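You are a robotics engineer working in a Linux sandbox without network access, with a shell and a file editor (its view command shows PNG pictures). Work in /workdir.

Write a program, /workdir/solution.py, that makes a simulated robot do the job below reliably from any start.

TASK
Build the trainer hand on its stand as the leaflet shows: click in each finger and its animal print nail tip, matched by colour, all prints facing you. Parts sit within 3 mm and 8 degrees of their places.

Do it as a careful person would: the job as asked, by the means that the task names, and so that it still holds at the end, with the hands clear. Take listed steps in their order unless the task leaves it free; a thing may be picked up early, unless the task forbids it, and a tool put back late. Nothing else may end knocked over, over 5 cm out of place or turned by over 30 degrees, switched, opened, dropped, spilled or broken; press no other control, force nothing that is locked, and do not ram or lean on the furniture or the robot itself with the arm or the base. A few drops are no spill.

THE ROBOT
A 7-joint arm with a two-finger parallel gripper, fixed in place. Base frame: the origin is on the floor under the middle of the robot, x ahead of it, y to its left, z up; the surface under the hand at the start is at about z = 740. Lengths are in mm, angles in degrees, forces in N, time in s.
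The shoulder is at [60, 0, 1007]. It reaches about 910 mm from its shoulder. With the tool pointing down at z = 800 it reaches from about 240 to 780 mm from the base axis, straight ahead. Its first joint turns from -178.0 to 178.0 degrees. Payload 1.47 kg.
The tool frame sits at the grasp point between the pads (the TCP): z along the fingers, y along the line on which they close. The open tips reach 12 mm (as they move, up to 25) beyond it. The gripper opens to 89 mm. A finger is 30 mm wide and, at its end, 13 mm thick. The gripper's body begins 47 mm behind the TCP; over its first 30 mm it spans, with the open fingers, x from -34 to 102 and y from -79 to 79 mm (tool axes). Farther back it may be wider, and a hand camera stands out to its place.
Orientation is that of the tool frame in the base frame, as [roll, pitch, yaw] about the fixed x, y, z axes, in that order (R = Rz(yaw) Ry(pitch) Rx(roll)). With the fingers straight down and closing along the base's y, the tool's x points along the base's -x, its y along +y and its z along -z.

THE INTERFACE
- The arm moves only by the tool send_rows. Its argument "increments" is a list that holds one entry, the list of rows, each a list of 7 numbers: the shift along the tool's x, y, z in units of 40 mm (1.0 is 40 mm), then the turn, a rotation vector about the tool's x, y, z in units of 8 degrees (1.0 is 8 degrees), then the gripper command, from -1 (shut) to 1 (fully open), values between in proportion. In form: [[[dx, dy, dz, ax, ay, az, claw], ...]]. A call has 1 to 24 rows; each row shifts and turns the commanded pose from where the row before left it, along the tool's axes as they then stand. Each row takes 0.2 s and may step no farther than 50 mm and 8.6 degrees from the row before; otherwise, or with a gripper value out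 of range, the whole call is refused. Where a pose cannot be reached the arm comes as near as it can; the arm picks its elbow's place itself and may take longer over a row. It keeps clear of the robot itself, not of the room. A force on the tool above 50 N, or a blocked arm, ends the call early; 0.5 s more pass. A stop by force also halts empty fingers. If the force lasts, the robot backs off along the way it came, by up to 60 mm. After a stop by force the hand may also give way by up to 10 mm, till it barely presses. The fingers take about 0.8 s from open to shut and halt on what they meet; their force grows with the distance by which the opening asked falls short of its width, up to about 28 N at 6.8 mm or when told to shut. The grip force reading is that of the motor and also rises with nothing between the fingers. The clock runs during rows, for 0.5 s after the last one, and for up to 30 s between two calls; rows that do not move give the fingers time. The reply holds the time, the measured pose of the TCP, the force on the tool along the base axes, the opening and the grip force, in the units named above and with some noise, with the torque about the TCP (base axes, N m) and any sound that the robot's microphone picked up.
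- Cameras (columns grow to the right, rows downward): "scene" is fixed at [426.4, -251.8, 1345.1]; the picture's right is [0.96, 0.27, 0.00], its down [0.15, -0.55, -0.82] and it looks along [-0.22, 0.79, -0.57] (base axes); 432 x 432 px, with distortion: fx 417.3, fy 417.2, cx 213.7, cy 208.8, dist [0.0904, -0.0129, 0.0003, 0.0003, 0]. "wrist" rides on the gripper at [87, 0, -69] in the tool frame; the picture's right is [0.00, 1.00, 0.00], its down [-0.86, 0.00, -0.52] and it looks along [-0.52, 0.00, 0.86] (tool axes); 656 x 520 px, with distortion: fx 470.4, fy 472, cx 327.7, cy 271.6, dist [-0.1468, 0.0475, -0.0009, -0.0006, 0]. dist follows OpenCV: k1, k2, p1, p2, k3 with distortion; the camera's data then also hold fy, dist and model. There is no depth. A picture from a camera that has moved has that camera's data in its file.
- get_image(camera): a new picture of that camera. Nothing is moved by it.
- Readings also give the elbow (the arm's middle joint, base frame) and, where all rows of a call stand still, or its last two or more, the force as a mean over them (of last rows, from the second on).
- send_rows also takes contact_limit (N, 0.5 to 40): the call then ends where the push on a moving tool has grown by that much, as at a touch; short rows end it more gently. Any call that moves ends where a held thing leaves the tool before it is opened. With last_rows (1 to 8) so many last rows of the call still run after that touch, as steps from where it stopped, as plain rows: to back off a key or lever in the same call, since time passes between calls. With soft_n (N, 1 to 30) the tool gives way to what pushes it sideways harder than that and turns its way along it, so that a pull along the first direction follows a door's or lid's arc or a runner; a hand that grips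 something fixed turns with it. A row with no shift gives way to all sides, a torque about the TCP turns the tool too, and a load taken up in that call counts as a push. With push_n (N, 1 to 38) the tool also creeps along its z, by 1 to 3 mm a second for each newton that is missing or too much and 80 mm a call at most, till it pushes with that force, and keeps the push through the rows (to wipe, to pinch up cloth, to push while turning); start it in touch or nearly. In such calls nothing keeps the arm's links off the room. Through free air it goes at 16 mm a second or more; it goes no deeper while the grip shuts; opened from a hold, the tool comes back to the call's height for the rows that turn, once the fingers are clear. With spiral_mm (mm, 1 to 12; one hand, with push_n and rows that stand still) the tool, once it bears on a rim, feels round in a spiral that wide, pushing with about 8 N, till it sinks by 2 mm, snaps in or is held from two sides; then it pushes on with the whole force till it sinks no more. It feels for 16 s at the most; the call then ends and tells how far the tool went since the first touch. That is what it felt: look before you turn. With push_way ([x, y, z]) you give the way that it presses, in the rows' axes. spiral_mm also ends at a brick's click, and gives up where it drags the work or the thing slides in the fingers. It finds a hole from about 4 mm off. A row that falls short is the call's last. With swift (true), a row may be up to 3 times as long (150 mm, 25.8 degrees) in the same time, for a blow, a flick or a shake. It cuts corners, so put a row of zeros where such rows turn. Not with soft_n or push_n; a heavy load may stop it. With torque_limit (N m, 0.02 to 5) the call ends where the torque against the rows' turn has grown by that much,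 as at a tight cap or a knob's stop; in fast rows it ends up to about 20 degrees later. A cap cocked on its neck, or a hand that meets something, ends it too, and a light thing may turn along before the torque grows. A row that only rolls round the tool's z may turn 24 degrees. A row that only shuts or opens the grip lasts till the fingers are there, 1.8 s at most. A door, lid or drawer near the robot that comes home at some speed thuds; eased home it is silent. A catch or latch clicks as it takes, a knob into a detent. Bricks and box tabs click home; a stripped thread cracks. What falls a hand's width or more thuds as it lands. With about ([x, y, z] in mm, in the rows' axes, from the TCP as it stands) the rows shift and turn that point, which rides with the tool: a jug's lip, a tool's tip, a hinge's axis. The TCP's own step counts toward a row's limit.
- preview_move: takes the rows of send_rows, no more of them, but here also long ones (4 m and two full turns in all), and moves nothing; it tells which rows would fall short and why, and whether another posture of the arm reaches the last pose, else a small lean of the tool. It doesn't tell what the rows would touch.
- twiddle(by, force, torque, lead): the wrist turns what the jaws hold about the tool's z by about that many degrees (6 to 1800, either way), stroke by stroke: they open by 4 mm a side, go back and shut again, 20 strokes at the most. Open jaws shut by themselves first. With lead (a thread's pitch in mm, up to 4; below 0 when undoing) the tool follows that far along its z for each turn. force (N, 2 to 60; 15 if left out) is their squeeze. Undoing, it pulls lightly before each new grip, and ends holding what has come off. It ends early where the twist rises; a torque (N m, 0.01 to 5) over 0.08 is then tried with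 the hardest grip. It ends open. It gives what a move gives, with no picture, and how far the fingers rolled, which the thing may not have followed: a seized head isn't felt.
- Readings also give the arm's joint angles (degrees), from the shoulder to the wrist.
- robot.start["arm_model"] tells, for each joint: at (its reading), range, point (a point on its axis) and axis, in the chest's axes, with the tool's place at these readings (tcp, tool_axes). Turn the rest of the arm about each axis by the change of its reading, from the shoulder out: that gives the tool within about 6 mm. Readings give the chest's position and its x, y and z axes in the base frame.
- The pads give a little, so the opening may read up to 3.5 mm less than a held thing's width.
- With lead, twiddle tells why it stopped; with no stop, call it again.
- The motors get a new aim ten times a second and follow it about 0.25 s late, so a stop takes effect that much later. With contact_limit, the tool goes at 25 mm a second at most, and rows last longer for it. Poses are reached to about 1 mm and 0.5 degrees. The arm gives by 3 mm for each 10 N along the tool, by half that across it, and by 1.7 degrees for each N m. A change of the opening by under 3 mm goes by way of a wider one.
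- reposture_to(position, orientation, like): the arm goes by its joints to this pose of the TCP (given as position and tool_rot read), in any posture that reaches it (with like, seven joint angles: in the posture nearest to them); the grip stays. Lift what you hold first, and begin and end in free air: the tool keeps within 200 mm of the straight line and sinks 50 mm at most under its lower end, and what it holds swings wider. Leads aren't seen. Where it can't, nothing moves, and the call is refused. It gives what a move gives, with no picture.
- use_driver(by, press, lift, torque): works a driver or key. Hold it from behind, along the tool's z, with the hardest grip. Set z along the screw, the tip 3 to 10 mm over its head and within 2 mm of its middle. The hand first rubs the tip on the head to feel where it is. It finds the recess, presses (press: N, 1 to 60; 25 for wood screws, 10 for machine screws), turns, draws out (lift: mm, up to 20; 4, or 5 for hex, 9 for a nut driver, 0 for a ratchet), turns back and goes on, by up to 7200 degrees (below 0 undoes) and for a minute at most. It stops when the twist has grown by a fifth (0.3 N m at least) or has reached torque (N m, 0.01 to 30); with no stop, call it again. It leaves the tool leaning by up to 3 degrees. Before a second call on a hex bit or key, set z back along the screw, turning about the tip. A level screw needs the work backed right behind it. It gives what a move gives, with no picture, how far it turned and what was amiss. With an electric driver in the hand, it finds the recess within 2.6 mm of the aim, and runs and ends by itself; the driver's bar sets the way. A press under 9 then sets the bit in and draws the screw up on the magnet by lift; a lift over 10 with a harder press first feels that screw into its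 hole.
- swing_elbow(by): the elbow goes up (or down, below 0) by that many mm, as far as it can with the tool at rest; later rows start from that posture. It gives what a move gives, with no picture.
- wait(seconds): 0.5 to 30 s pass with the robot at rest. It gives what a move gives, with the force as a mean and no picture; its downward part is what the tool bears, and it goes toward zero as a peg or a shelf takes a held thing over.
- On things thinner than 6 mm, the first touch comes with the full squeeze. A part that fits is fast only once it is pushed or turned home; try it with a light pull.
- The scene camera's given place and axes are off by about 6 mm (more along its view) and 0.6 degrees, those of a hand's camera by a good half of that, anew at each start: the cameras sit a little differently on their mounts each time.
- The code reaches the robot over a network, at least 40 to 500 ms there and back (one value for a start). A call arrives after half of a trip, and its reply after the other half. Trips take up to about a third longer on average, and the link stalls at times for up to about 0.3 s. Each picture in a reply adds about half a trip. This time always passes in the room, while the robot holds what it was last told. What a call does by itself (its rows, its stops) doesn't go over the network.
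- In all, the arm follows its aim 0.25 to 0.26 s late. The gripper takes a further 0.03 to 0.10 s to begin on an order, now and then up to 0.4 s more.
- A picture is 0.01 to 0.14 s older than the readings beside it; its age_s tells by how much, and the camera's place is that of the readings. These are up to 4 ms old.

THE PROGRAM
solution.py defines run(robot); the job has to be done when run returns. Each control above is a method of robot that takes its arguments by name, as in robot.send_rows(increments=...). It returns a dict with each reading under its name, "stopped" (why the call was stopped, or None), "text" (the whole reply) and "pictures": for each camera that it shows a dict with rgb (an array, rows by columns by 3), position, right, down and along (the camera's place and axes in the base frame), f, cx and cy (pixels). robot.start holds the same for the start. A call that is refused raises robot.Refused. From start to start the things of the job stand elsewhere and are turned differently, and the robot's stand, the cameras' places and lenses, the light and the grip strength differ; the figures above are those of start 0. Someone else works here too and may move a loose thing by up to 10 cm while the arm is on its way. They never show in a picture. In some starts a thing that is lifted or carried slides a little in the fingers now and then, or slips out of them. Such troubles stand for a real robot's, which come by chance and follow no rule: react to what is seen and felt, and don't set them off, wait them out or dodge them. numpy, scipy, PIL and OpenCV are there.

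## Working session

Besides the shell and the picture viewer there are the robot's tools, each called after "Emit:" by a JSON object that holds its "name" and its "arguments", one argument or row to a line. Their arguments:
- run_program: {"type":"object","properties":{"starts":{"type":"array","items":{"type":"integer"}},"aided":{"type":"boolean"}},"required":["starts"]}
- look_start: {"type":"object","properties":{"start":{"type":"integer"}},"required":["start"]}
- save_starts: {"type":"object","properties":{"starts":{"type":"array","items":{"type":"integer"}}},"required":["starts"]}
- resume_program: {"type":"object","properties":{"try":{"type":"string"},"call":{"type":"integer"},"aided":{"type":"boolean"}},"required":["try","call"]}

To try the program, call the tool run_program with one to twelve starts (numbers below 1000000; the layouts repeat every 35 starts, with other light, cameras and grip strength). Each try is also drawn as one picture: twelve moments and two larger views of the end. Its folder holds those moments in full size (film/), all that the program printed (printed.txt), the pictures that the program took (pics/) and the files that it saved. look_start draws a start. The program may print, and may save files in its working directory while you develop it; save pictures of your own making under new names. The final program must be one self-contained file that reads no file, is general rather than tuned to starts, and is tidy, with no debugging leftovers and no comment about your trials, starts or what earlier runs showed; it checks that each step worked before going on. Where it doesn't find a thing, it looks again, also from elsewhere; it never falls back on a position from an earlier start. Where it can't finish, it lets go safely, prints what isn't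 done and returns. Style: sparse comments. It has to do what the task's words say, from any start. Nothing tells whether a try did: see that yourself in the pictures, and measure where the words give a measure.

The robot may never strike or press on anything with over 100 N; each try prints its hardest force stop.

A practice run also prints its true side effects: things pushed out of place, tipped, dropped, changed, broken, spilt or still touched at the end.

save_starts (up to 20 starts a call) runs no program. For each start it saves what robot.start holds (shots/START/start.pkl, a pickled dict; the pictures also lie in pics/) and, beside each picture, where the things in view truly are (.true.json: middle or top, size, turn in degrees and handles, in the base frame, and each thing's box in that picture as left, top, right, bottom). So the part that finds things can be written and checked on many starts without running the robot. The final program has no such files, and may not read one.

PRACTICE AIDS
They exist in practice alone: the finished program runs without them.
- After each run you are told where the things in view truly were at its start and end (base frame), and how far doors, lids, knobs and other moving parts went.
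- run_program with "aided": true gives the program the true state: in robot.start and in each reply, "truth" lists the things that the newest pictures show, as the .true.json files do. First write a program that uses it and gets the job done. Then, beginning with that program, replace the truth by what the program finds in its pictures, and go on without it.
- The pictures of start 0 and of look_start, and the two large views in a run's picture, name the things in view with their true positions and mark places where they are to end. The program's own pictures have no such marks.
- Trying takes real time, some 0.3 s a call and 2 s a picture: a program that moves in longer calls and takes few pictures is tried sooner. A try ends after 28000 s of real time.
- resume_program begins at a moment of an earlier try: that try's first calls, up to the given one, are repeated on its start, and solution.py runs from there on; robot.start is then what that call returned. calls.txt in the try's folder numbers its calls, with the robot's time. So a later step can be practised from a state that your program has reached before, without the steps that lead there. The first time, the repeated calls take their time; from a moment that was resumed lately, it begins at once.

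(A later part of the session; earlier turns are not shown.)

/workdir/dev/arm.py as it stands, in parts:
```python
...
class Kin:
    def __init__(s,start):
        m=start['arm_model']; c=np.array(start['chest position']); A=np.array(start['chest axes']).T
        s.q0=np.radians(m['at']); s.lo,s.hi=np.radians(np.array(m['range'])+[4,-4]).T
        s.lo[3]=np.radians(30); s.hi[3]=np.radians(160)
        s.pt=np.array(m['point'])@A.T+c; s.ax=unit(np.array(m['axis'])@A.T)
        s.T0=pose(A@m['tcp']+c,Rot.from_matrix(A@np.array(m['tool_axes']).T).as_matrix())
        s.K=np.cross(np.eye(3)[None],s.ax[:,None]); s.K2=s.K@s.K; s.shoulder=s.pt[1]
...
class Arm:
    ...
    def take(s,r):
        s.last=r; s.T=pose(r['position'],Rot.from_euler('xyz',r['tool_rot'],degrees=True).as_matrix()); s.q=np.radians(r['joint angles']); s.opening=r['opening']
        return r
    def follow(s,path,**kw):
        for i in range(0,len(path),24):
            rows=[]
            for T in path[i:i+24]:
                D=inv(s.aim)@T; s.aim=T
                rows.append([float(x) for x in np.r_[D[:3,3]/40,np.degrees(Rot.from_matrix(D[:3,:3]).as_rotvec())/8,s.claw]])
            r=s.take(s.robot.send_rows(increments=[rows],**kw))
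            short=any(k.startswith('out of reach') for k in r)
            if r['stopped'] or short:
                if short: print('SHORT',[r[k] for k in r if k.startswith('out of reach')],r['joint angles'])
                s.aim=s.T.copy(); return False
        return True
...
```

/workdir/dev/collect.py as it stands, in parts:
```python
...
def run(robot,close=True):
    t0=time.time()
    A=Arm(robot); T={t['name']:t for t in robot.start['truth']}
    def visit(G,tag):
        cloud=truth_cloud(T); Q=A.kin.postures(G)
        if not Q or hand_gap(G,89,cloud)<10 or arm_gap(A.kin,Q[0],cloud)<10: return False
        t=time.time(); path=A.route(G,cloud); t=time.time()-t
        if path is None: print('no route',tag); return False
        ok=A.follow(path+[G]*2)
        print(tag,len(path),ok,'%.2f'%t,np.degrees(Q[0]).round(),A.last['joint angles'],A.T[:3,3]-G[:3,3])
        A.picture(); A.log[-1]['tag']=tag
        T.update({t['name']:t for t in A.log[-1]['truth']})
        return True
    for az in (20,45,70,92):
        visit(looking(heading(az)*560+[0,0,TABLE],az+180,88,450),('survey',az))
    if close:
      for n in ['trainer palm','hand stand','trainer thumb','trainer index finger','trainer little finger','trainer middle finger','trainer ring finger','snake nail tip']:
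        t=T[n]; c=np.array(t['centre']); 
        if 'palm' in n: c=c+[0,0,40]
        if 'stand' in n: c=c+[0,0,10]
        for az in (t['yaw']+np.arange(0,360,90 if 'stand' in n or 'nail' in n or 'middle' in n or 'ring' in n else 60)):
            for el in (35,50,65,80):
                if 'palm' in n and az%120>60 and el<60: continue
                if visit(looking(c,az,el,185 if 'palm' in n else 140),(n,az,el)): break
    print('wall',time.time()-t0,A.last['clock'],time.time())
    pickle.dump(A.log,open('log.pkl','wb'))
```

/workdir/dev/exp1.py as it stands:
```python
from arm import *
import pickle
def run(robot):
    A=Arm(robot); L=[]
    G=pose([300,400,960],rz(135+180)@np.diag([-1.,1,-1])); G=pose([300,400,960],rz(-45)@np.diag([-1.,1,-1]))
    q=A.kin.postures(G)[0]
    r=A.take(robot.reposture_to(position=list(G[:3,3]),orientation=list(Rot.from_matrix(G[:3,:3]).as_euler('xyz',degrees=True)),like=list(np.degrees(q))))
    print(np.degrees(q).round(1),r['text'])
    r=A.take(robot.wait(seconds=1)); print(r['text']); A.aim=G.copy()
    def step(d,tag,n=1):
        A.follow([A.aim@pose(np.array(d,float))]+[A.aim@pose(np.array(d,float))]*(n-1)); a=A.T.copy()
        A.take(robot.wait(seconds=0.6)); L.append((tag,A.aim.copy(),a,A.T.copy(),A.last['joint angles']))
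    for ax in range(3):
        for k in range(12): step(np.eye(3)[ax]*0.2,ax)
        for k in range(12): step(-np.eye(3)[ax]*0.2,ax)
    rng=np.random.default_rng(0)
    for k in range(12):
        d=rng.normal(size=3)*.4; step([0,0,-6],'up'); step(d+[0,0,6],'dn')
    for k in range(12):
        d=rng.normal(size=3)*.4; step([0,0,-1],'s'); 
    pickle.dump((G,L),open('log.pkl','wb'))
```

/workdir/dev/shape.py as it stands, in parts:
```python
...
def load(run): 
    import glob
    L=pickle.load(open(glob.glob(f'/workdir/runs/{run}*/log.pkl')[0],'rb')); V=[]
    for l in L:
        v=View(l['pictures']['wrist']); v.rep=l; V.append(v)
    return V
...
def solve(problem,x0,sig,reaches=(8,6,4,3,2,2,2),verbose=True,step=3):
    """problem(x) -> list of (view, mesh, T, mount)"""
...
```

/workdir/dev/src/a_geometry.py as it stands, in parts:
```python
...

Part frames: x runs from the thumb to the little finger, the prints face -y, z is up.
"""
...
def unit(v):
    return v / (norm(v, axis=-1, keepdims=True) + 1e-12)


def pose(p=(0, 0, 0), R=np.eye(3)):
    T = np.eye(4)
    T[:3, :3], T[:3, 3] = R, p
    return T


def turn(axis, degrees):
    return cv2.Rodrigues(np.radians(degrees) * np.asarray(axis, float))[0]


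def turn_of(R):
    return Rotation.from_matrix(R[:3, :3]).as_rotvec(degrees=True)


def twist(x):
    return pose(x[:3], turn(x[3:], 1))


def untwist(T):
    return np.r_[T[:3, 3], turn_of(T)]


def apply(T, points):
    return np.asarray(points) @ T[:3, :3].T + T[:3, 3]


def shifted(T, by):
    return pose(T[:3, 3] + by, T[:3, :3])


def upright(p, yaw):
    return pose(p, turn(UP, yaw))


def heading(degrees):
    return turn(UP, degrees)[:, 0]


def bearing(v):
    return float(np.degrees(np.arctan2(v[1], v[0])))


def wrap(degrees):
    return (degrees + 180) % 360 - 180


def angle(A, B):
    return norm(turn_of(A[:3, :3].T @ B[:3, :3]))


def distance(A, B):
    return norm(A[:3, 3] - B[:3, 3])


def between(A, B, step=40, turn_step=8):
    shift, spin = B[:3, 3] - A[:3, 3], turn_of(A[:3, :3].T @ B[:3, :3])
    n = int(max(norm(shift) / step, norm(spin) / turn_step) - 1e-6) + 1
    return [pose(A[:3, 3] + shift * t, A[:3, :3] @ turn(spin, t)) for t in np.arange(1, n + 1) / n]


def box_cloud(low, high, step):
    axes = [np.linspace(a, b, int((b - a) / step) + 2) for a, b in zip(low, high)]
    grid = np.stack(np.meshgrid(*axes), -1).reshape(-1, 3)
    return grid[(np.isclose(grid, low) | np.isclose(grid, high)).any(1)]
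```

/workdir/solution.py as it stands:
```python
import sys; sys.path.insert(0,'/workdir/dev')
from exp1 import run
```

```bash
cd /workdir/dev/src
cat > b_models.py <<'E'
# ---------------------------------------------------------------- the kit's shapes

YELLOW, WHITE, ORANGE, GREEN, PINK, SKIN, GREY, DARK, HOLE, HAND = range(10)
FINGER_NAMES = ["thumb", "index finger", "middle finger", "ring finger", "little finger"]
PRINT_NAMES = ["leopard", "zebra", "tiger", "snake", "cheetah"]

STAND_TOP, STAND_PEG = 16.2, 43.0
SOCKETS = np.array([[-62.2, 0, 83.7], [-33.1, 0, 121], [-11, 0, 124], [11.1, 0, 121], [33.2, 0, 118]])
SOCKET_RADII = [11.3, 10.2, 10.4, 10.2, 9.7]
# height, middle, half width and half thickness
PALM_BODY = [(0, 0, 29.5, 21.5), (10, -0.5, 27.8, 20.5), (20, -1.5, 29.1, 19.8), (30, -3, 30.9, 19.3),
             (40, -2.2, 35.2, 18.7), (55, -0.7, 40.3, 17.7), (70, 0, 43.4, 16), (85, 0, 44.9, 13.9),
             (104, 0, 44.6, 9.1)]

FINGER_PEG, BAND, DOME, LEDGE, NAIL_BED, SLOT_Y = 13.0, 6.1, 9.2, 17.6, -2.7, -4.2
FINGER_LENGTHS = [50.5, 65.6, 73.3, 67.2, 50.7]
BAND_RADII = [11.3, 10.1, 10.2, 10.0, 9.4]
# middle line and radius at equal steps from the band to the dome
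FINGER_BENDS = [[-1.2, -3.4, -5.5, -7.7, -9.1, -9.4, -9.4, -9.4, -9.4],
                [-0.2, -1.5, -2.4, -3.6, -4.4, -4.7, -4.7, -4.7, -4.7],
                [0.0, -0.2, -0.5, -0.6, -0.8, -0.9, -0.9, -0.9, -0.9],
                [0.3, 0.6, 1.0, 1.4, 1.7, 1.9, 1.9, 1.9, 1.9],
                [1.4, 2.8, 4.4, 6.2, 7.3, 7.5, 7.5, 7.5, 7.5]]
FINGER_RADII = [[11.1, 11.0, 11.3, 10.7, 9.6, 9.0, 8.9, 8.7, 8.5],
                [10.2, 9.7, 10.3, 9.9, 9.2, 8.9, 8.8, 8.6, 8.1],
                [10.2, 10.0, 10.3, 9.9, 9.2, 9.0, 8.8, 8.6, 8.1],
                [9.7, 9.6, 10.0, 9.5, 8.9, 8.9, 8.7, 8.6, 8.1],
                [9.2, 9.7, 9.8, 9.1, 9.1, 8.9, 8.8, 8.6, 8.3]]

NAIL_LENGTH, NAIL_TAB = 29.1, 7.0
NAIL_WIDTHS = [(0, 6.1), (2.9, 6.7), (7.3, 6.9), (13.1, 6.9), (18.1, 6.8), (22.2, 6.3), (25.4, 5.0),
               (27.7, 3.2), (28.8, 1.5), (NAIL_LENGTH, 0.5)]
HOLDER_TOP = 20.0
FINGER_HOLDER, TIP_HOLDER = (112, 24), (85.3, 20)
FINGER_PITCH, TIP_PITCH = 44.5, 35.5


class Mesh:
    """Triangles with a material each; 'plain' ones hide things but give no edges to match."""

    def __init__(self):
        self.V, self.F = np.zeros((0, 3)), np.zeros((0, 3), int)
        self.material, self.plain = np.zeros(0, int), np.zeros(0, bool)

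    def loft(self, rings, material, plain=False):
        k, n = np.shape(rings)[:2]
        row = len(self.V) + np.arange(k - 1)[:, None] * n
        a, b = row + np.arange(n), row + (np.arange(n) + 1) % n
        faces = np.stack([np.stack([a, b, b + n], -1), np.stack([a, b + n, a + n], -1)], 2)
        self.V = np.vstack([self.V, np.reshape(rings, (-1, 3))])
        self.F = np.vstack([self.F, faces.reshape(-1, 3)])
        self.material = np.r_[self.material, np.repeat(np.broadcast_to(material, k - 1), 2 * n)]
        self.plain = np.r_[self.plain, np.repeat(np.broadcast_to(plain, k - 1), 2 * n)]
        return self

    def block(self, x, y, a, b, low, high, material):
        sizes = [(low, 0), (low, 1), (high, 1), (high, 0)]
        return self.loft([oblong(x, y, z, a * s, b * s, 4) for z, s in sizes], material)

    def done(self, crease=40):
        _, first, index = np.unique(np.round(self.V, 4) + 0.0, axis=0, return_index=True, return_inverse=True)
        F = first[index.ravel()][self.F]
        N = np.cross(self.V[F[:, 1]] - self.V[F[:, 0]], self.V[F[:, 2]] - self.V[F[:, 0]])
        real = norm(N, axis=1) > 1e-7
        self.F, self.material, self.plain = F[real], self.material[real], self.plain[real]
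        self.N, self.area = unit(N[real]), norm(N[real], axis=1) / 2
        edges = np.sort(np.stack([self.F, np.roll(self.F, -1, 1)], -1).reshape(-1, 2), 1)
        order = np.lexsort(edges.T)
        edges, face = edges[order], order // 3
        pair = np.flatnonzero((edges[1:] == edges[:-1]).all(1))
        pair = pair[~self.plain[face[pair]] & ~self.plain[face[pair + 1]]]
        self.edges, self.sides = edges[pair], np.stack([face[pair], face[pair + 1]], 1)
        a, b = self.sides.T
        bent = (self.N[a] * self.N[b]).sum(1) < np.cos(np.radians(crease))
        self.sharp = bent | (self.material[a] != self.material[b])
        self.middle = (self.V.min(0) + self.V.max(0)) / 2
        self.radius = norm(self.V - self.middle, axis=1).max()
        return self

    def samples(self, n):
        """Points spread over the surface, and their faces."""
        total = np.cumsum(self.area)
        face = np.searchsorted(total, (np.arange(n) + 0.5) / n * total[-1])
        weights = np.random.default_rng(0).dirichlet(np.ones(3), n)
        return (self.V[self.F[face]] * weights[..., None]).sum(1), face

    def facing(self, eye):
        return ((eye - self.V[self.F[:, 0]]) * self.N).sum(1) > 0

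    def cast(self, to_camera, rays):
        """The first face that each ray (x/z, y/z) meets, and its depth."""
        face, depth = np.full(len(rays), -1), np.full(len(rays), np.inf)
        V = apply(to_camera, self.V)
        f = np.flatnonzero(self.facing(inv(to_camera)[:3, 3]) & (V[self.F, 2].min(1) > 5))
        if not len(f):
            return face, depth
        z = V[self.F[f], 2]
        corners = V[self.F[f], :2] / z[..., None]
        low, high = corners.min(1), corners.max(1)
        near = np.flatnonzero(((rays >= low.min(0)) & (rays <= high.max(0))).all(1))
        x, y = rays[near, :1], rays[near, 1:]
        i, j = np.nonzero((x >= low[:, 0]) & (x <= high[:, 0]) & (y >= low[:, 1]) & (y <= high[:, 1]))
        i = near[i]
        d = corners[j] - rays[i, None]
        a, b = np.roll(d, -1, 1), np.roll(d, -2, 1)
        w = a[..., 0] * b[..., 1] - a[..., 1] * b[..., 0]
        w = w / (w.sum(1, keepdims=True) + 1e-30)
        inside = (w >= -1e-9).all(1) & (w.sum(1) > 0.5)
        i, j = i[inside], j[inside]
        hit = 1 / (w[inside] / z[j]).sum(1)
        order = np.argsort(-hit)
        face[i[order]], depth[i[order]] = f[j[order]], hit[order]
        return face, depth


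def oval(x, y, z, a, b, n=32, power=1.0):
    t = (np.arange(n) + 0.5) * 2 * np.pi / n
    c, s = np.cos(t), np.sin(t)
    return np.stack([x + a * np.sign(c) * abs(c) ** power, y + b * np.sign(s) * abs(s) ** power, np.full(n, z)], 1)


def circle(x, z, r, n=32):
    return oval(x, 0, z, r, r, n)


def oblong(x, y, z, a, b, n=32):
    return oval(x, y, z, a, b, n, 0)


def stand_mesh():
    disc = [circle(0, 0, 60, 64), circle(0, STAND_TOP, 60, 64), circle(0, STAND_TOP, 0, 64)]
    peg = [(STAND_TOP, 9.15, 5.4), (STAND_PEG - 2, 9.15, 5.4), (STAND_PEG, 6.85, 3.1), (STAND_PEG, 0, 0)]
    return Mesh().loft(disc, DARK).loft([oblong(0, 0, *ring, 4) for ring in peg], GREY).done()


def palm_mesh():
    body = [(0, 0, 0, 0)] + PALM_BODY + [(PALM_BODY[-1][0], 0, 0, 0)]
    mesh = Mesh().loft([oval(x, 0, z, a, b, power=0.77) for z, x, a, b in body], SKIN)
    slant = turn(Y, -52.7)
    mesh.loft([circle(0, 0, r) @ slant.T + [x, 0, z] for x, z, r in ((-28, 41.2, 16.5), (-62, 67.1, 12))], SKIN, True)
    for colour, ((x, _, z), r) in enumerate(zip(SOCKETS, SOCKET_RADII)):
        low = z - 21 if colour == YELLOW else 92
        rings = [circle(x, low, 0), circle(x, low, r), circle(x, z - 6.8, r), circle(x, z, r),
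                 oblong(x, 0, z, 6.15, 4.9), oblong(x, 0, z - 1, 5.15, 3.9), oblong(x, 0, z - 2, 5.15, 3.9),
                 oblong(x, 0, z - 13, 5.15, 3.9), oblong(x, 0, z - 13, 0, 0)]
        mesh.loft(rings, [SKIN, SKIN, colour, SKIN, SKIN, HOLE, HOLE, HOLE], [False] * 6 + [True] * 2)
    return mesh.done()


def slot_of(colour):
    return np.array([FINGER_BENDS[colour][-1], SLOT_Y, FINGER_LENGTHS[colour] - LEDGE])


def finger_mesh(colour):
    slot, top = slot_of(colour), FINGER_LENGTHS[colour] - DOME
    knots = np.linspace(BAND, top, 9)
    rings = [oblong(0, 0, z, a, b) for z, a, b in
             ((-FINGER_PEG, 0, 0), (-FINGER_PEG, 3.5, 2.4), (1 - FINGER_PEG, 4.5, 3.4), (0, 4.5, 3.4))]
    rings += [circle(0, z, BAND_RADII[colour]) for z in (0, BAND)]
    below = [(z, 1) for z in np.r_[knots[knots < slot[2] - 1], slot[2]]]
    above = [(z, 1) for z in (slot[2], (slot[2] + top) / 2)]
    above += [(top + DOME * np.sin(a), np.cos(a)) for a in np.linspace(0, np.pi / 2, 7)]
    for k, (z, scale) in enumerate(below + above):
        r = scale * np.interp(z, knots, FINGER_RADII[colour])
        rings.append(oval(np.interp(z, knots, FINGER_BENDS[colour]), 0, z, r, 0.98 * r))
        if k >= len(below):
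            rings[-1][:, 1] = np.maximum(rings[-1][:, 1], NAIL_BED)
    materials = [GREY, GREY, GREY, SKIN, colour, colour] + [SKIN] * (len(rings) - 7)
    mouth = [oblong(slot[0], slot[1], slot[2] + 0.02, a, b, 4) for a, b in ((3.7, 1.25), (0, 0))]
    under = oblong(slot[0], slot[1], slot[2], 3.7, 1.25, 4)
    return Mesh().loft(rings, materials).loft([under] + mouth, HOLE).done()


def nail_mesh(colour):
    rings = []
    for z, half in NAIL_WIDTHS:
        x = np.linspace(-half, half, 9)
        y = -1.94 + 3.07 * (x / 7) ** 2 + 0.2 * (z / NAIL_LENGTH) ** 2
        rings.append(np.c_[np.r_[x, x[::-1]], np.r_[y, y[::-1] + 0.9], np.full(18, z)])
    rings = [(rings[0] + rings[0][::-1]) / 2] + rings + [(rings[-1] + rings[-1][::-1]) / 2]
    return Mesh().loft(rings, colour).block(0, 0, 3.25, 1.0, -NAIL_TAB, 4, GREY).done(170)


def holder_mesh(size):
    return Mesh().block(0, 0, *size, 0, HOLDER_TOP, DARK).done()


class Thing:
    """A part with its pose T, in the base frame or, while it is held, in the tool frame."""

    def __init__(self, name, mesh, colour=None):
        self.name, self.mesh, self.colour = name, mesh, colour
        self.T, self.held, self.fixed = None, False, False
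        self.points = mesh.samples(int(np.clip(mesh.area.sum() / 14, 150, 1500)))[0]

    @property
    def middle(self):
        return apply(self.T, self.mesh.middle)

    @property
    def cloud(self):
        return apply(self.T, self.points)


E
cat > c_vision.py <<'E'
# ---------------------------------------------------------------- pictures

CAMERA = pose([86.8, 0, -69.5], turn(Y, -31.16) @ turn(UP, 90))


def looking(target, azimuth, elevation, away):
    """The tool pose from which the wrist camera looks at the target."""
    along = heading(azimuth) * np.cos(np.radians(elevation)) - UP * np.sin(np.radians(elevation))
    right = heading(azimuth + 90)
    return pose(target - along * away, np.stack([right, np.cross(along, right), along], 1)) @ inv(CAMERA)


class View:
    """A picture of the wrist camera; mount is the error of that camera's given place."""

    def __init__(self, picture, opening, mount):
        axes = np.stack([picture["right"], picture["down"], picture["along"]], 1)
        self.given = pose(picture["position"], Rotation.from_matrix(axes).as_matrix())
        self.tool, self.opening, self.mount = self.given @ inv(CAMERA), opening, mount
        self.f = np.array([picture["f"], picture.get("fy", picture["f"])])
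        self.centre = np.array([picture["cx"], picture["cy"]])
        self.dist = np.array(picture.get("dist", np.zeros(5)), float)
        self.rgb = picture["rgb"]
        self.size = np.array(self.rgb.shape[1::-1])
        self.hand = jaws_mesh(opening)

    @property
    def image(self):
        return cv2.GaussianBlur(self.rgb.astype(np.float32), (0, 0), 0.6)

    @property
    def T(self):
        return self.given @ self.mount

    def pixels(self, points):
        """Pixels of points given in the camera's frame."""
        x, y = np.moveaxis(points[..., :2] / np.maximum(points[..., 2:], 1), -1, 0)
        r = np.minimum(x * x + y * y, 1.5)
        k1, k2, p1, p2, k3 = self.dist
        gain = 1 + r * (k1 + r * (k2 + r * k3))
        u = x * gain + 2 * p1 * x * y + p2 * (r + 2 * x * x)
        v = y * gain + p1 * (r + 2 * y * y) + 2 * p2 * x * y
        return np.stack([u, v], -1) * self.f + self.centre

    def project(self, points):
        return self.pixels(apply(inv(self.T), points))

    def inside(self, uv, margin=4):
        return ((uv > margin) & (uv < self.size - 1 - margin)).all(-1)

    def parent(self, thing):
        """The frame that the thing's pose is given in, seen from the camera."""
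        return inv(self.T) @ self.tool if thing.held else inv(self.T)

    def cast(self, things, rays):
        """Depth, material and normal of what each ray meets first; material -1 is the background."""
        depth, material, normal = np.full(len(rays), np.inf), np.full(len(rays), -1), np.zeros((len(rays), 3))
        bodies = [(t.mesh, self.parent(t) @ t.T) for t in things] + [(self.hand, inv(self.T) @ self.tool)]
        directions = unit(np.c_[rays, np.ones(len(rays))])
        for mesh, T in bodies:
            middle = apply(T, mesh.middle)
            if norm(np.cross(directions, middle), axis=1).min(initial=np.inf) > mesh.radius:
                continue
            face, z = mesh.cast(T, rays)
            first = z < depth
            depth[first], material[first] = z[first], mesh.material[face[first]]
            normal[first] = mesh.N[face[first]] @ T[:3, :3].T
        return depth, material, normal


def outline(view, thing, others, step):
    """Points on the thing's visible edges: camera frame, pixel, pixel normal, materials on both sides."""
    mesh, T = thing.mesh, view.parent(thing) @ thing.T
    front = mesh.facing(inv(T)[:3, 3])[mesh.sides]
    edges = mesh.edges[(front[:, 0] != front[:, 1]) | (mesh.sharp & front[:, 0])]
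    A, B = apply(T, mesh.V[edges[:, 0]]), apply(T, mesh.V[edges[:, 1]])
    length = np.minimum(norm(view.pixels(A) - view.pixels(B), axis=1), 1000) + 1e-9
    total = np.cumsum(length)
    at = np.arange(step / 2, total[-1], step)
    k = np.searchsorted(total, at)
    P = B[k] + ((total[k] - at) / length[k])[:, None] * (A - B)[k]
    uv = view.pixels(P)
    normal = unit(view.pixels(P + 0.01 * (B - A)[k]) - uv)[:, ::-1] * [1, -1]
    ok = view.inside(uv) & (P[:, 2] > 20)
    P, uv, normal = P[ok], uv[ok], normal[ok]
    rays = P[:, :2] / P[:, 2:] + np.array([-0.3, 0.3, -2, 2])[:, None, None] * normal / view.f
    depth, material, N = view.cast([thing] + [t for t in others if t is not thing], rays.reshape(-1, 2))
    depth, material, N = depth.reshape(4, -1), material.reshape(4, -1), N.reshape(4, -1, 3)
    ok = (depth[:2].max(0) > P[:, 2] - 0.6) & (depth[:2].min(0) > P[:, 2] - 3) & (material[:2] == material[2:]).all(0)
    ok &= (material[0] != material[1]) | ((N[2] * N[3]).sum(1) < 0.8) | (abs(np.diff(np.minimum(depth[:2], 1e4), axis=0))[0] > 15)
    ok &= apply(view.T, P)[:, 2] > TABLE - 1.5
    return P[ok], uv[ok], normal[ok], material[:2, ok].T


def find_edges(image, uv, normal, materials, reach):
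    """How far along its normal each outline point finds an edge, and how clear that edge is."""
    s = np.arange(-reach - 2, reach + 2.01, 0.5)
    line = uv[:, None] + s[:, None] * normal[:, None]
    along = (normal[:, ::-1] * [1, -1])[:, None]
    profile = np.mean([cv2.remap(image, (line + k * along).astype(np.float32), None, cv2.INTER_CUBIC,
                                 borderMode=cv2.BORDER_REPLICATE) for k in (-1, 0, 1)], 0)
    slope = norm(profile[:, 4:] - profile[:, :-4], axis=2)[:, :] * 0 + norm(profile[:, 3:-1] - profile[:, 1:-3], axis=2)
    s = s[2:-2]
    peak = np.zeros(slope.shape, bool)
    peak[:, 1:-1] = (slope[:, 1:-1] >= slope[:, 2:]) & (slope[:, 1:-1] > slope[:, :-2])
    score = np.sqrt(slope) * peak * np.exp(-0.85 * (s / reach) ** 2) * (abs(s) <= reach)
    i, k = np.arange(len(uv)), np.clip(score.argmax(1), 1, len(s) - 2)
    a, b, c = slope[i, k - 1], slope[i, k], slope[i, k + 1]
    offset = s[k] + np.clip(0.25 * (a - c) / np.minimum(a - 2 * b + c, -1e-6), -0.5, 0.5)
    return offset, np.clip((b - 2) / 8, 0, 1) * (score[i, k] > 0)


def refine(targets, others, reaches=(8, 5, 3, 2, 2), calibrate=False):
    """Fits (thing, views, doubt) targets to the edges in their views; returns the shares of edges found.

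    Doubt is the spread of a thing's present pose: three shifts and three turns about its middle.
    With calibrate, the camera's mount is fitted along with them.
    """
    mount = targets[0][1][0].mount
    spread = np.concatenate([doubt for _, _, doubt in targets] + [MOUNT_DOUBT if calibrate else np.full(6, 1e-6)])
    moved = np.r_[np.zeros(6 * len(targets)), untwist(mount) if calibrate else np.zeros(6)]
    images = {id(view): view.image for _, views, _ in targets for view in views}
    for reach in reaches:
        rows = [np.zeros((0, len(moved) + 3))]
        for n, (thing, views, _) in enumerate(targets):
            for view in views:
                P, uv, normal, materials = outline(view, thing, others, 3 if reach < 4 else 5)
                if not len(P):
                    continue
                offset, weight = find_edges(images[id(view)], uv, normal, materials, reach)
                g = np.stack([((view.pixels(P + 0.01 * e) - uv) * normal).sum(1) * 100 for e in np.eye(3)], 1)
                parent, J = view.parent(thing), np.zeros((len(P), len(moved)))
                J[:, 6 * n:6 * n + 3] = g @ parent[:3, :3]
                J[:, 6 * n + 3:6 * n + 6] = np.radians(np.cross(P - apply(parent, thing.middle), g) @ parent[:3, :3])
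                J[:, -6:] = -np.c_[g, np.radians(np.cross(P, g))]
                rows.append(np.c_[J, offset, weight, np.full(len(P), n)])
        rows = np.vstack(rows)
        J, (offset, weight, owner), step = rows[:, :-3], rows[:, -3:].T, np.zeros(len(moved))
        for _ in range(6):
            w = 0.3 * weight / (1 + ((offset - J @ step) / max(reach / 3, 0.7)) ** 2) ** 2
            step = np.linalg.solve(J.T @ (J * w[:, None]) + np.diag(spread ** -2.0), J.T @ (w * offset) - moved / spread ** 2)
        moved += step
        for (thing, _, _), x in zip(targets, step.reshape(-1, 6)):
            thing.T = pose(thing.middle) @ twist(x) @ pose(-thing.middle) @ thing.T
        mount[:] = mount @ twist(step[-6:])
    found = (weight > 0.3) & (abs(offset - J @ step) < 1.2)
    return [found[owner == n].sum() / max((owner == n).sum(), 30) for n in range(len(targets))]


MOUNT_DOUBT = np.array([4, 4, 6, 0.5, 0.5, 0.5])


E
cat > d_arm.py <<'E'
# ---------------------------------------------------------------- the arm

OPEN = 89.0


def tip_reach(opening):
    """How far the jaws' tips lie beyond the TCP."""
    return np.sqrt(55 ** 2 - (opening / 2 - 9) ** 2) - 29.8


def hand_boxes(opening):
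    """Middles and half sizes of boxes round the hand, in the tool frame; the first four are the jaws."""
    y, z = max(opening, 0) / 2, tip_reach(opening)
    boxes = []
    for a, b in (([-15, y, z - 40], [15, y + 13, z]), ([-19, y, z - 50], [19, y + 24, z - 28]),
                 ([-19, 0, -75], [19, max(y + 35, 58), z - 45])):
        boxes += [(a, b), ([a[0], -b[1], a[2]], [b[0], -a[1], b[2]])]
    boxes += [([-33, -52, -80], [33, 52, -47]), ([-40, -56, -175], [40, 56, -80]), ([70, -18, -105], [110, 18, -62]),
              ([30, -10, -125], [80, 10, -85]), ([-58, -25, -125], [-30, 25, -76])]
    boxes = np.array(boxes, float)
    return boxes.mean(1), (boxes[:, 1] - boxes[:, 0]) / 2


def jaws_mesh(opening):
    mesh = Mesh()
    for (x, y, z), (a, b, c) in list(zip(*hand_boxes(opening)))[:4]:
        mesh.block(x, y, a + 1, b, z - c, z + c + 1, HAND)
    return mesh.done()


def hand_gap(T, opening, cloud):
    """The least distance of the hand from the table and from the cloud."""
    middle, half = hand_boxes(opening)
    gap = apply(T, middle[:, None] + half[:, None] * CORNERS)[..., 2].min() - TABLE
    P = (cloud - T[:3, 3]) @ T[:3, :3]
    P = P[((P > [-110, -130, -220]) & (P < [160, 130, 80])).all(1)]
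    d = abs(P[:, None] - middle) - half
    return min(gap, (norm(np.maximum(d, 0), axis=2) + np.minimum(d.max(2), 0)).min(initial=50))


class Kinematics:
    def __init__(self, start):
        model, chest, axes = start["arm_model"], np.array(start["chest position"]), np.array(start["chest axes"]).T
        self.at = np.radians(model["at"])
        self.low, self.high = np.radians(np.array(model["range"]) + [4, -4]).T
        self.low[3], self.high[3] = np.radians([30, 160])
        self.points, self.axes = np.array(model["point"]) @ axes.T + chest, unit(np.array(model["axis"]) @ axes.T)
        tool_axes = Rotation.from_matrix(axes @ np.array(model["tool_axes"]).T).as_matrix()
        self.tool = pose(axes @ model["tcp"] + chest, tool_axes)
        self.skew = np.cross(np.eye(3)[None], self.axes[:, None])
        self.shoulder = self.points[1]

    def forward(self, q):
        """The tool's pose, and a point and the direction of each joint's axis."""
        d = (q - self.at)[:, None, None]
        M = np.tile(np.eye(4), (7, 1, 1))
        M[:, :3, :3] += np.sin(d) * self.skew + (1 - np.cos(d)) * self.skew @ self.skew
        M[:, :3, 3] = self.points - (M[:, :3, :3] @ self.points[..., None])[..., 0]
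        for i in range(1, 7):
            M[i] = M[i - 1] @ M[i]
        R = M[:, :3, :3]
        return M[6] @ self.tool, (R @ self.points[..., None])[..., 0] + M[:, :3, 3], (R @ self.axes[..., None])[..., 0]

    def track(self, T, q, rounds=40, relax=4):
        """Joint angles near q that reach T, or None."""
        q = np.clip(q, self.low, self.high)
        for i in range(rounds):
            tool, points, axes = self.forward(q)
            error = np.r_[(T[:3, 3] - tool[:3, 3]) / 300, np.radians(turn_of(T[:3, :3] @ tool[:3, :3].T))]
            if error @ error < 1e-6 and i >= relax:
                return q
            J = np.vstack([np.cross(axes, tool[:3, 3] - points).T / 300, axes.T])
            pull = -q * [0, 0, 0.3, 0, 0.08, 0, 0] * (i < relax)
            for _ in range(2):
                step = pull + J.T @ np.linalg.solve(J @ J.T + 2e-4 * np.eye(6), error - J @ pull)
                free = ~(((q <= self.low) & (step < 0)) | ((q >= self.high) & (step > 0)))
                if free.all():
                    break
                J, pull = J * free, pull * free
            q = np.clip(q + step * min(1, 0.5 / (abs(step).max() + 1e-9)), self.low, self.high)
        return None

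    def wrist(self, T):
        return T[:3, 3] - 247 * T[:3, 2] - self.shoulder

    def postures(self, T):
        """Easy postures that reach T, the easiest first."""
        if norm(self.wrist(T)) > 722:
            return []
        azimuth = bearing(self.wrist(T))
        roll = wrap(azimuth - bearing(T[:3, 0] * (1 - T[2, 2]) + T[:3, 2] * T[2, 0]))
        rolls = [roll] + [roll - np.sign(roll) * 360] * int(abs(roll) > 130)
        found = [self.track(T, np.radians([azimuth, 23, 0, 97, 0, 52, r])) for r in rolls]
        return sorted((q for q in found if q is not None and self.strain(q) < 3), key=self.strain)

    @staticmethod
    def strain(q):
        d = np.degrees(q)
        over = np.maximum([(abs(d[6]) - 150) / 30, (50 - d[3]) / 20, (d[3] - 145) / 15], 0)
        return (d[2] / 50) ** 2 + (d[4] / 70) ** 2 + over @ over

    def drawn_in(self, T):
        """T, shifted towards or away from the shoulder until it is well within reach."""
        d = self.wrist(T)
        r = np.hypot(*d[:2])
        near, far = np.sqrt(max(340 ** 2 - d[2] ** 2, 200 ** 2)), np.sqrt(max(680 ** 2 - d[2] ** 2, 200 ** 2))
        return shifted(T, np.r_[d[:2], 0] / r * (np.clip(r, near, far) - r))

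    def links_gap(self, q, cloud):
        """The least distance of the forearm and the wrist from the table and from the cloud."""
        T, points, axes = self.forward(q)
        top, gap = T[:3, 3] - 247 * T[:3, 2], 100
        for a, b, r in ((points[5] - 330 * axes[4], points[5], 75), (points[5], top, 62),
                        (top, T[:3, 3] - 175 * T[:3, 2], 52)):
            P = cloud[cloud[:, 2] > min(a[2], b[2]) - r - 40] - a
            t = np.clip(P @ (b - a) / ((b - a) @ (b - a)), 0, 1)
            gap = min(gap, min(a[2], b[2]) - r - TABLE, norm(P - t[:, None] * (b - a), axis=1).min(initial=200) - r)
        return gap


class Arm:
    def __init__(self, robot):
        self.robot, self.kin, self.mount = robot, Kinematics(robot.start), np.eye(4)
        self.read(robot.start)
        self.take_aim()
        self.width = OPEN

    def read(self, reply):
        self.reply, self.opening, self.q = reply, reply["opening"], np.radians(reply["joint angles"])
        self.T = pose(reply["position"], Rotation.from_euler("xyz", reply["tool_rot"], degrees=True).as_matrix())
        self.force = np.array(reply.get("mean force", reply["force"]))
        return reply

    def take_aim(self):
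        self.aim, self.readings = self.T.copy(), 1

    def follow(self, path, **options):
        """Runs through the poses; False if the call was stopped or fell short."""
        for i in range(0, len(path), 24):
            rows = []
            for T in path[i:i + 24]:
                step = untwist(inv(self.aim) @ T) / [40, 40, 40, 8, 8, 8]
                rows.append(step.tolist() + [float(np.clip(2 * self.width / OPEN - 1, -1, 1))])
                self.aim = T
            reply = self.read(self.robot.send_rows(increments=[rows], **options))
            if reply["stopped"] or any(key.startswith("out of reach") for key in reply):
                self.take_aim()
                return False
        if {"push_n", "soft_n"} & set(options):
            self.take_aim()
        elif norm(self.force) < 3:
            # The commanded pose cannot be read, so it is averaged from the readings in free air.
            self.readings = min(self.readings + 1, 4)
            self.aim = self.aim @ twist(untwist(inv(self.aim) @ self.T) / self.readings)
        return True

    def line(self, T, step=40, rest=0, **options):
        return self.follow(between(self.aim, T, step) + [T] * rest, **options)

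    def stay(self, rows, **options):
        return self.follow([self.aim] * rows, **options)

    def grip(self, width, rows=1):
        self.width = width
        self.stay(rows)

    def swing(self, T, q):
        try:
            turned = Rotation.from_matrix(T[:3, :3]).as_euler("xyz", degrees=True)
            self.read(self.robot.reposture_to(position=T[:3, 3].tolist(), orientation=turned.tolist(),
                                              like=np.degrees(q).tolist()))
        except self.robot.Refused:
            return False
        if self.reply["stopped"] or distance(self.T, T) > 3:
            self.take_aim()
            return False
        self.aim, self.readings = T, 4
        return True

    def gap(self, T, q, cloud, load):
        gap = min(hand_gap(T, max(self.opening, self.width), cloud), self.kin.links_gap(q, cloud))
        if load is not None:
            P = load.cloud[::4] @ T[:3, :3].T + T[:3, 3]
            near = cloud[norm(cloud - P.mean(0), axis=1) < load.mesh.radius + 50]
            gap = min(gap, P[:, 2].min() - TABLE, cKDTree(near).query(P)[0].min() - 2 if len(near) else 50)
        return gap

    def route(self, goal, cloud, load):
        """Legs to the goal that keep clear of the cloud: (pose, None) is straight, (pose, q) is by the joints."""
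        kin, start = self.kin, self.aim
        ends = kin.postures(goal)
        if not ends:
            return None
        first, last = self.gap(start, self.q, cloud, load), self.gap(goal, ends[0], cloud, load)

        def clear(T, q, margin):
            need = min(margin, first + 0.2 * distance(T, start), last + 0.2 * distance(T, goal)) - 3
            return self.gap(T, q, cloud, load) >= need

        def straight(A, B, q):
            for T in between(A, B, 20):
                q = kin.track(T, q, 12, 1)
                if q is None or not clear(T, q, 20):
                    return None
            return q

        def by_joints(q, end):
            steps = np.linspace(q, end, int(abs(end - q).max() / 0.06) + 2)[1:]
            return all(clear(kin.forward(s)[0], s, 35) for s in steps)

        low = min(start[2, 3], goal[2, 3])
        for lift in (0, 30, 60, 100, 150, 200, 260, 320):
            A, B = [kin.drawn_in(shifted(T, UP * (low + lift - T[2, 3]))) if low + lift > T[2, 3] + 1 else T
                    for T in (start, goal)]
            q = straight(start, A, self.q)
            if q is None:
                continue
            legs = [(A, None)] * (A is not start)
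            if angle(A, B) < 50:
                end = straight(A, B, q)
                end = None if end is None else straight(B, goal, end)
                if end is not None and kin.strain(end) < kin.strain(ends[0]) + 0.4:
                    return legs + [(B, None)] + [(goal, None)] * (B is not goal)
            for end in ends:
                above = kin.track(B, end)
                if above is not None and straight(B, goal, above) is not None and by_joints(q, above):
                    return legs + [(B, above)] + [(goal, None)] * (B is not goal)
        return None

    def travel(self, goal, cloud, load=None, rest=0):
        legs = self.route(goal, cloud, load)
        if legs is None:
            return False
        path = []
        for T, q in legs:
            if q is None:
                path += between(path[-1] if path else self.aim, T, 30 if load else 45)
                continue
            if (path and not self.follow(path)) or not self.swing(T, q):
                return False
            path = []
        path += [goal] * rest
        return not path or self.follow(path)

    def picture(self):
        return View(self.robot.get_image(camera="wrist")["pictures"]["wrist"], self.opening, self.mount)


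E
cat > ../build.sh <<'E'
#!/bin/bash
cd /workdir/dev; cat src/*.py > lib.py
E
chmod +x ../build.sh; ../build.sh; cat > /tmp/t.py <<'E'
import lib,arm,numpy as np,time
print(np.round(lib.CAMERA-arm.CAMERA,4)); print(arm.CAMERA)
import pickle
s=pickle.load(open('/workdir/shots/3/start.pkl','rb')); p=s['pictures']['wrist']
from scipy.spatial.transform import Rotation as Rot
T=lib.pose(s['position'],Rot.from_euler('xyz',s['tool_rot'],degrees=True).as_matrix())
for k in range(0,30,6):
    s=pickle.load(open(f'/workdir/shots/{k}/start.pkl','rb')); p=s['pictures']['wrist']
    T=lib.pose(s['position'],Rot.from_euler('xyz',s['tool_rot'],degrees=True).as_matrix())
    v=lib.View(p,89,np.eye(4)); print(lib.untwist(np.linalg.inv(v.tool)@T).round(2),p['position'],p['along'])
t=time.time(); M=[lib.stand_mesh(),lib.palm_mesh(),lib.finger_mesh(0),lib.nail_mesh(0)]; print(time.time()-t,[len(m.F) for m in M])
E
/tmp/py /tmp/t.py
```

```text
[[ 0. -0.  0.  0.]
 [-0.  0.  0.  0.]
 [ 0.  0.  0.  0.]
 [ 0.  0.  0.  0.]]
[[  0.          -0.855698    -0.51747554  86.8       ]
 [  1.           0.           0.           0.        ]
 [  0.          -0.51747554   0.855698   -69.5       ]
 [  0.           0.           0.           1.        ]]
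[-0.05 -0.62 -0.09  0.   -0.12  0.14] [  81.1  501.  1116.6] [ 0.5156  0.0014 -0.8569]
[ 0.3  -0.15  0.02  0.04  0.08  0.07] [ -61.6  453.7 1133.5] [ 0.5186  0.0011 -0.855 ]
[ 0.44 -0.1  -0.05 -0.08  0.03 -0.01] [ 312.1  235.4 1134.2] [ 0.5179 -0.0012 -0.8554]
[-0.35  0.4   0.14 -0.03 -0.04  0.02] [ 221.   286.  1085.1] [ 5.169e-01 -3.000e-04 -8.561e-01]
[-0.36  0.02  0.05  0.04  0.03 -0.04] [ 303.9  363.8 1120.3] [ 5.179e-01  2.000e-04 -8.555e-01]
0.01692676544189453 [212, 1760, 1084, 404]
```

```bash
cd /workdir/dev; cat > harness.py <<'E'
from lib import *
import pickle,time,sys
np.set_printoptions(suppress=True,precision=2,linewidth=200)
CAL=pickle.load(open('/workdir/dev/cal.pkl','rb'))
def truth_cloud(T,skip=()):
    C=[]
    for n,t in T.items():
        if any(s in n for s in skip): continue
        h=np.array(t['size'])/2
        if t['tilt']>30: h=h[[0,2,1]]
        P=box_cloud(-h,h,8 if h.max()<150 else 20)
        if 'leaflet' in n: P=P[P[:,2]<(P[:,1]+h[1])/h[1]*h[2]*1.3-h[2]+15]
        C.append(P@turn(UP,t['yaw']).T+t['centre'])
    return np.vstack(C)
def down(p,yaw): return pose(p,turn(UP,yaw)@np.diag([1.,-1,-1]))
def overlay(view,things,others=()):
    im=(np.clip(view.rgb.astype(float)*1.5/255,0,1)**0.85*255).astype(np.uint8); im=cv2.resize(im,None,fx=2,fy=2,interpolation=cv2.INTER_CUBIC)
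    for t in things:
        P,uv,n,m=outline(view,t,list(things)+list(others),4)
        for p in uv*2+.5: cv2.circle(im,(int(p[0]*16),int(p[1]*16)),14,(0,255,255),-1,cv2.LINE_AA,4)
    return im
def brief(A):
    r=A.reply; extra={k:v for k,v in r.items() if k not in('text','pictures','truth','clock','position','tool_rot','force','moment','opening','gripper_force','joint angles','elbow','chest position','chest axes','mean force','arm_model') and v is not None}
    return '%.0fs p%s f%s m%s o%.1f %s'%(r['clock'],r['position'],A.force.round(1),r['moment'],r['opening'],extra)
E
cat > exp2.py <<'E'
from harness import *
def run(robot):
    A=Arm(robot); T={t['name']:t for t in robot.start['truth']}
    for c in('wrist',):
        T.update({t['name']:t for t in robot.get_image(camera=c)['truth']})
    start={(246,430):'005',(331,274):'007_start5',(249,513):'007_start6',(235,319):'007_start13'}[tuple(int(v) for v in T['hand stand']['centre'][:2])]
    A.mount[:]=twist(CAL['m'+start][:6])
    palm,stand=Thing('palm',palm_mesh()),Thing('stand',stand_mesh())
    t=T['trainer palm']; palm.T=upright([*t['centre'][:2],740],t['yaw'])@pose([14.2,0,0]); t=T['hand stand']; stand.T=upright([*t['centre'][:2],740],t['yaw'])
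    cloud=truth_cloud(T); UPR=np.array([2,2,.5,.2,.2,2]); n=[0]
    def shot(things):
        v=A.picture(); print('   cam-tool',untwist(inv(v.tool)@A.T)); return v
    def save(v,things): n[0]+=1; cv2.imwrite('o%d.png'%n[0],overlay(v,things)[::-1,::-1,::-1])
    def best(Ts): return min((T_ for T_ in Ts if A.kin.postures(T_)),key=lambda T_:abs(A.kin.postures(T_)[0][6]))
    G=best([stand.T@down([0,0,170],a) for a in(0,180)])
    print(A.travel(G,cloud,rest=2),brief(A)); v=shot([stand]); print(refine([(stand,[v],UPR)],[])); save(v,[stand])
    G=best([palm.T@down([0,0,131],a) for a in(0,180)])
    print(A.travel(shifted(G,UP*60),cloud,rest=2),brief(A)); v=shot([palm]); rel=inv(palm.T)@G; print(refine([(palm,[v],UPR)],[])); save(v,[palm])
    G=palm.T@rel; A.width=50; A.line(G,20,2); print('at',brief(A)); A.grip(0,3); print('grip',brief(A))
    palm.T=inv(A.T)@palm.T; palm.held=True
    A.line(shifted(A.aim,UP*60),20,3); print('lift',brief(A)); T0=palm.T.copy()
    v=shot([palm]); print(refine([(palm,[v],np.array([2,.5,2,1,3,1]))],[]),untwist(palm.T@inv(T0))); save(v,[palm])
    cloud=np.vstack([truth_cloud(T,['palm'])])
    flip=180 if start in('007_start6','007_start13') else 0
    seat=stand.T@upright([0,0,STAND_TOP],flip)
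    G=seat@pose([0,0,45])@inv(palm.T); print(A.travel(G,cloud,palm,rest=3),brief(A)); v=shot([]); save(v,[palm,stand])
    def where(s): print(s,untwist(inv(seat)@A.T@palm.T),brief(A))
    A.line(seat@pose([0,0,31])@inv(palm.T),20,3); where('near')
    A.line(seat@pose([0,0,-2])@inv(palm.T),3,contact_limit=4); where('touch')
    for f in (8,14,20,28):
        A.stay(8,push_n=f); where('push %d'%f)
        if 'click' in A.reply['text']: print(A.reply['text']); break
    v=shot([]); save(v,[palm,stand])
    A.line(shifted(A.aim,UP*8),1,3); where('pull')
    v=shot([]); save(v,[palm,stand])
    seat2=upright(seat[:3,3],-45); 
    for S in between(seat,seat2,40,8): pass
    A.follow([shifted(S,UP*8)@inv(palm.T) for S in between(seat,seat2,40,6)]); where('turned')
    A.line(seat2@pose([0,0,-2])@inv(palm.T),3,contact_limit=4); where('down')
    A.grip(60,2); A.line(shifted(A.aim,UP*80)); v=shot([]); save(v,[stand])
E
sed -i 's/exp1/exp2/' ../solution.py
```

```text
(no output)
```

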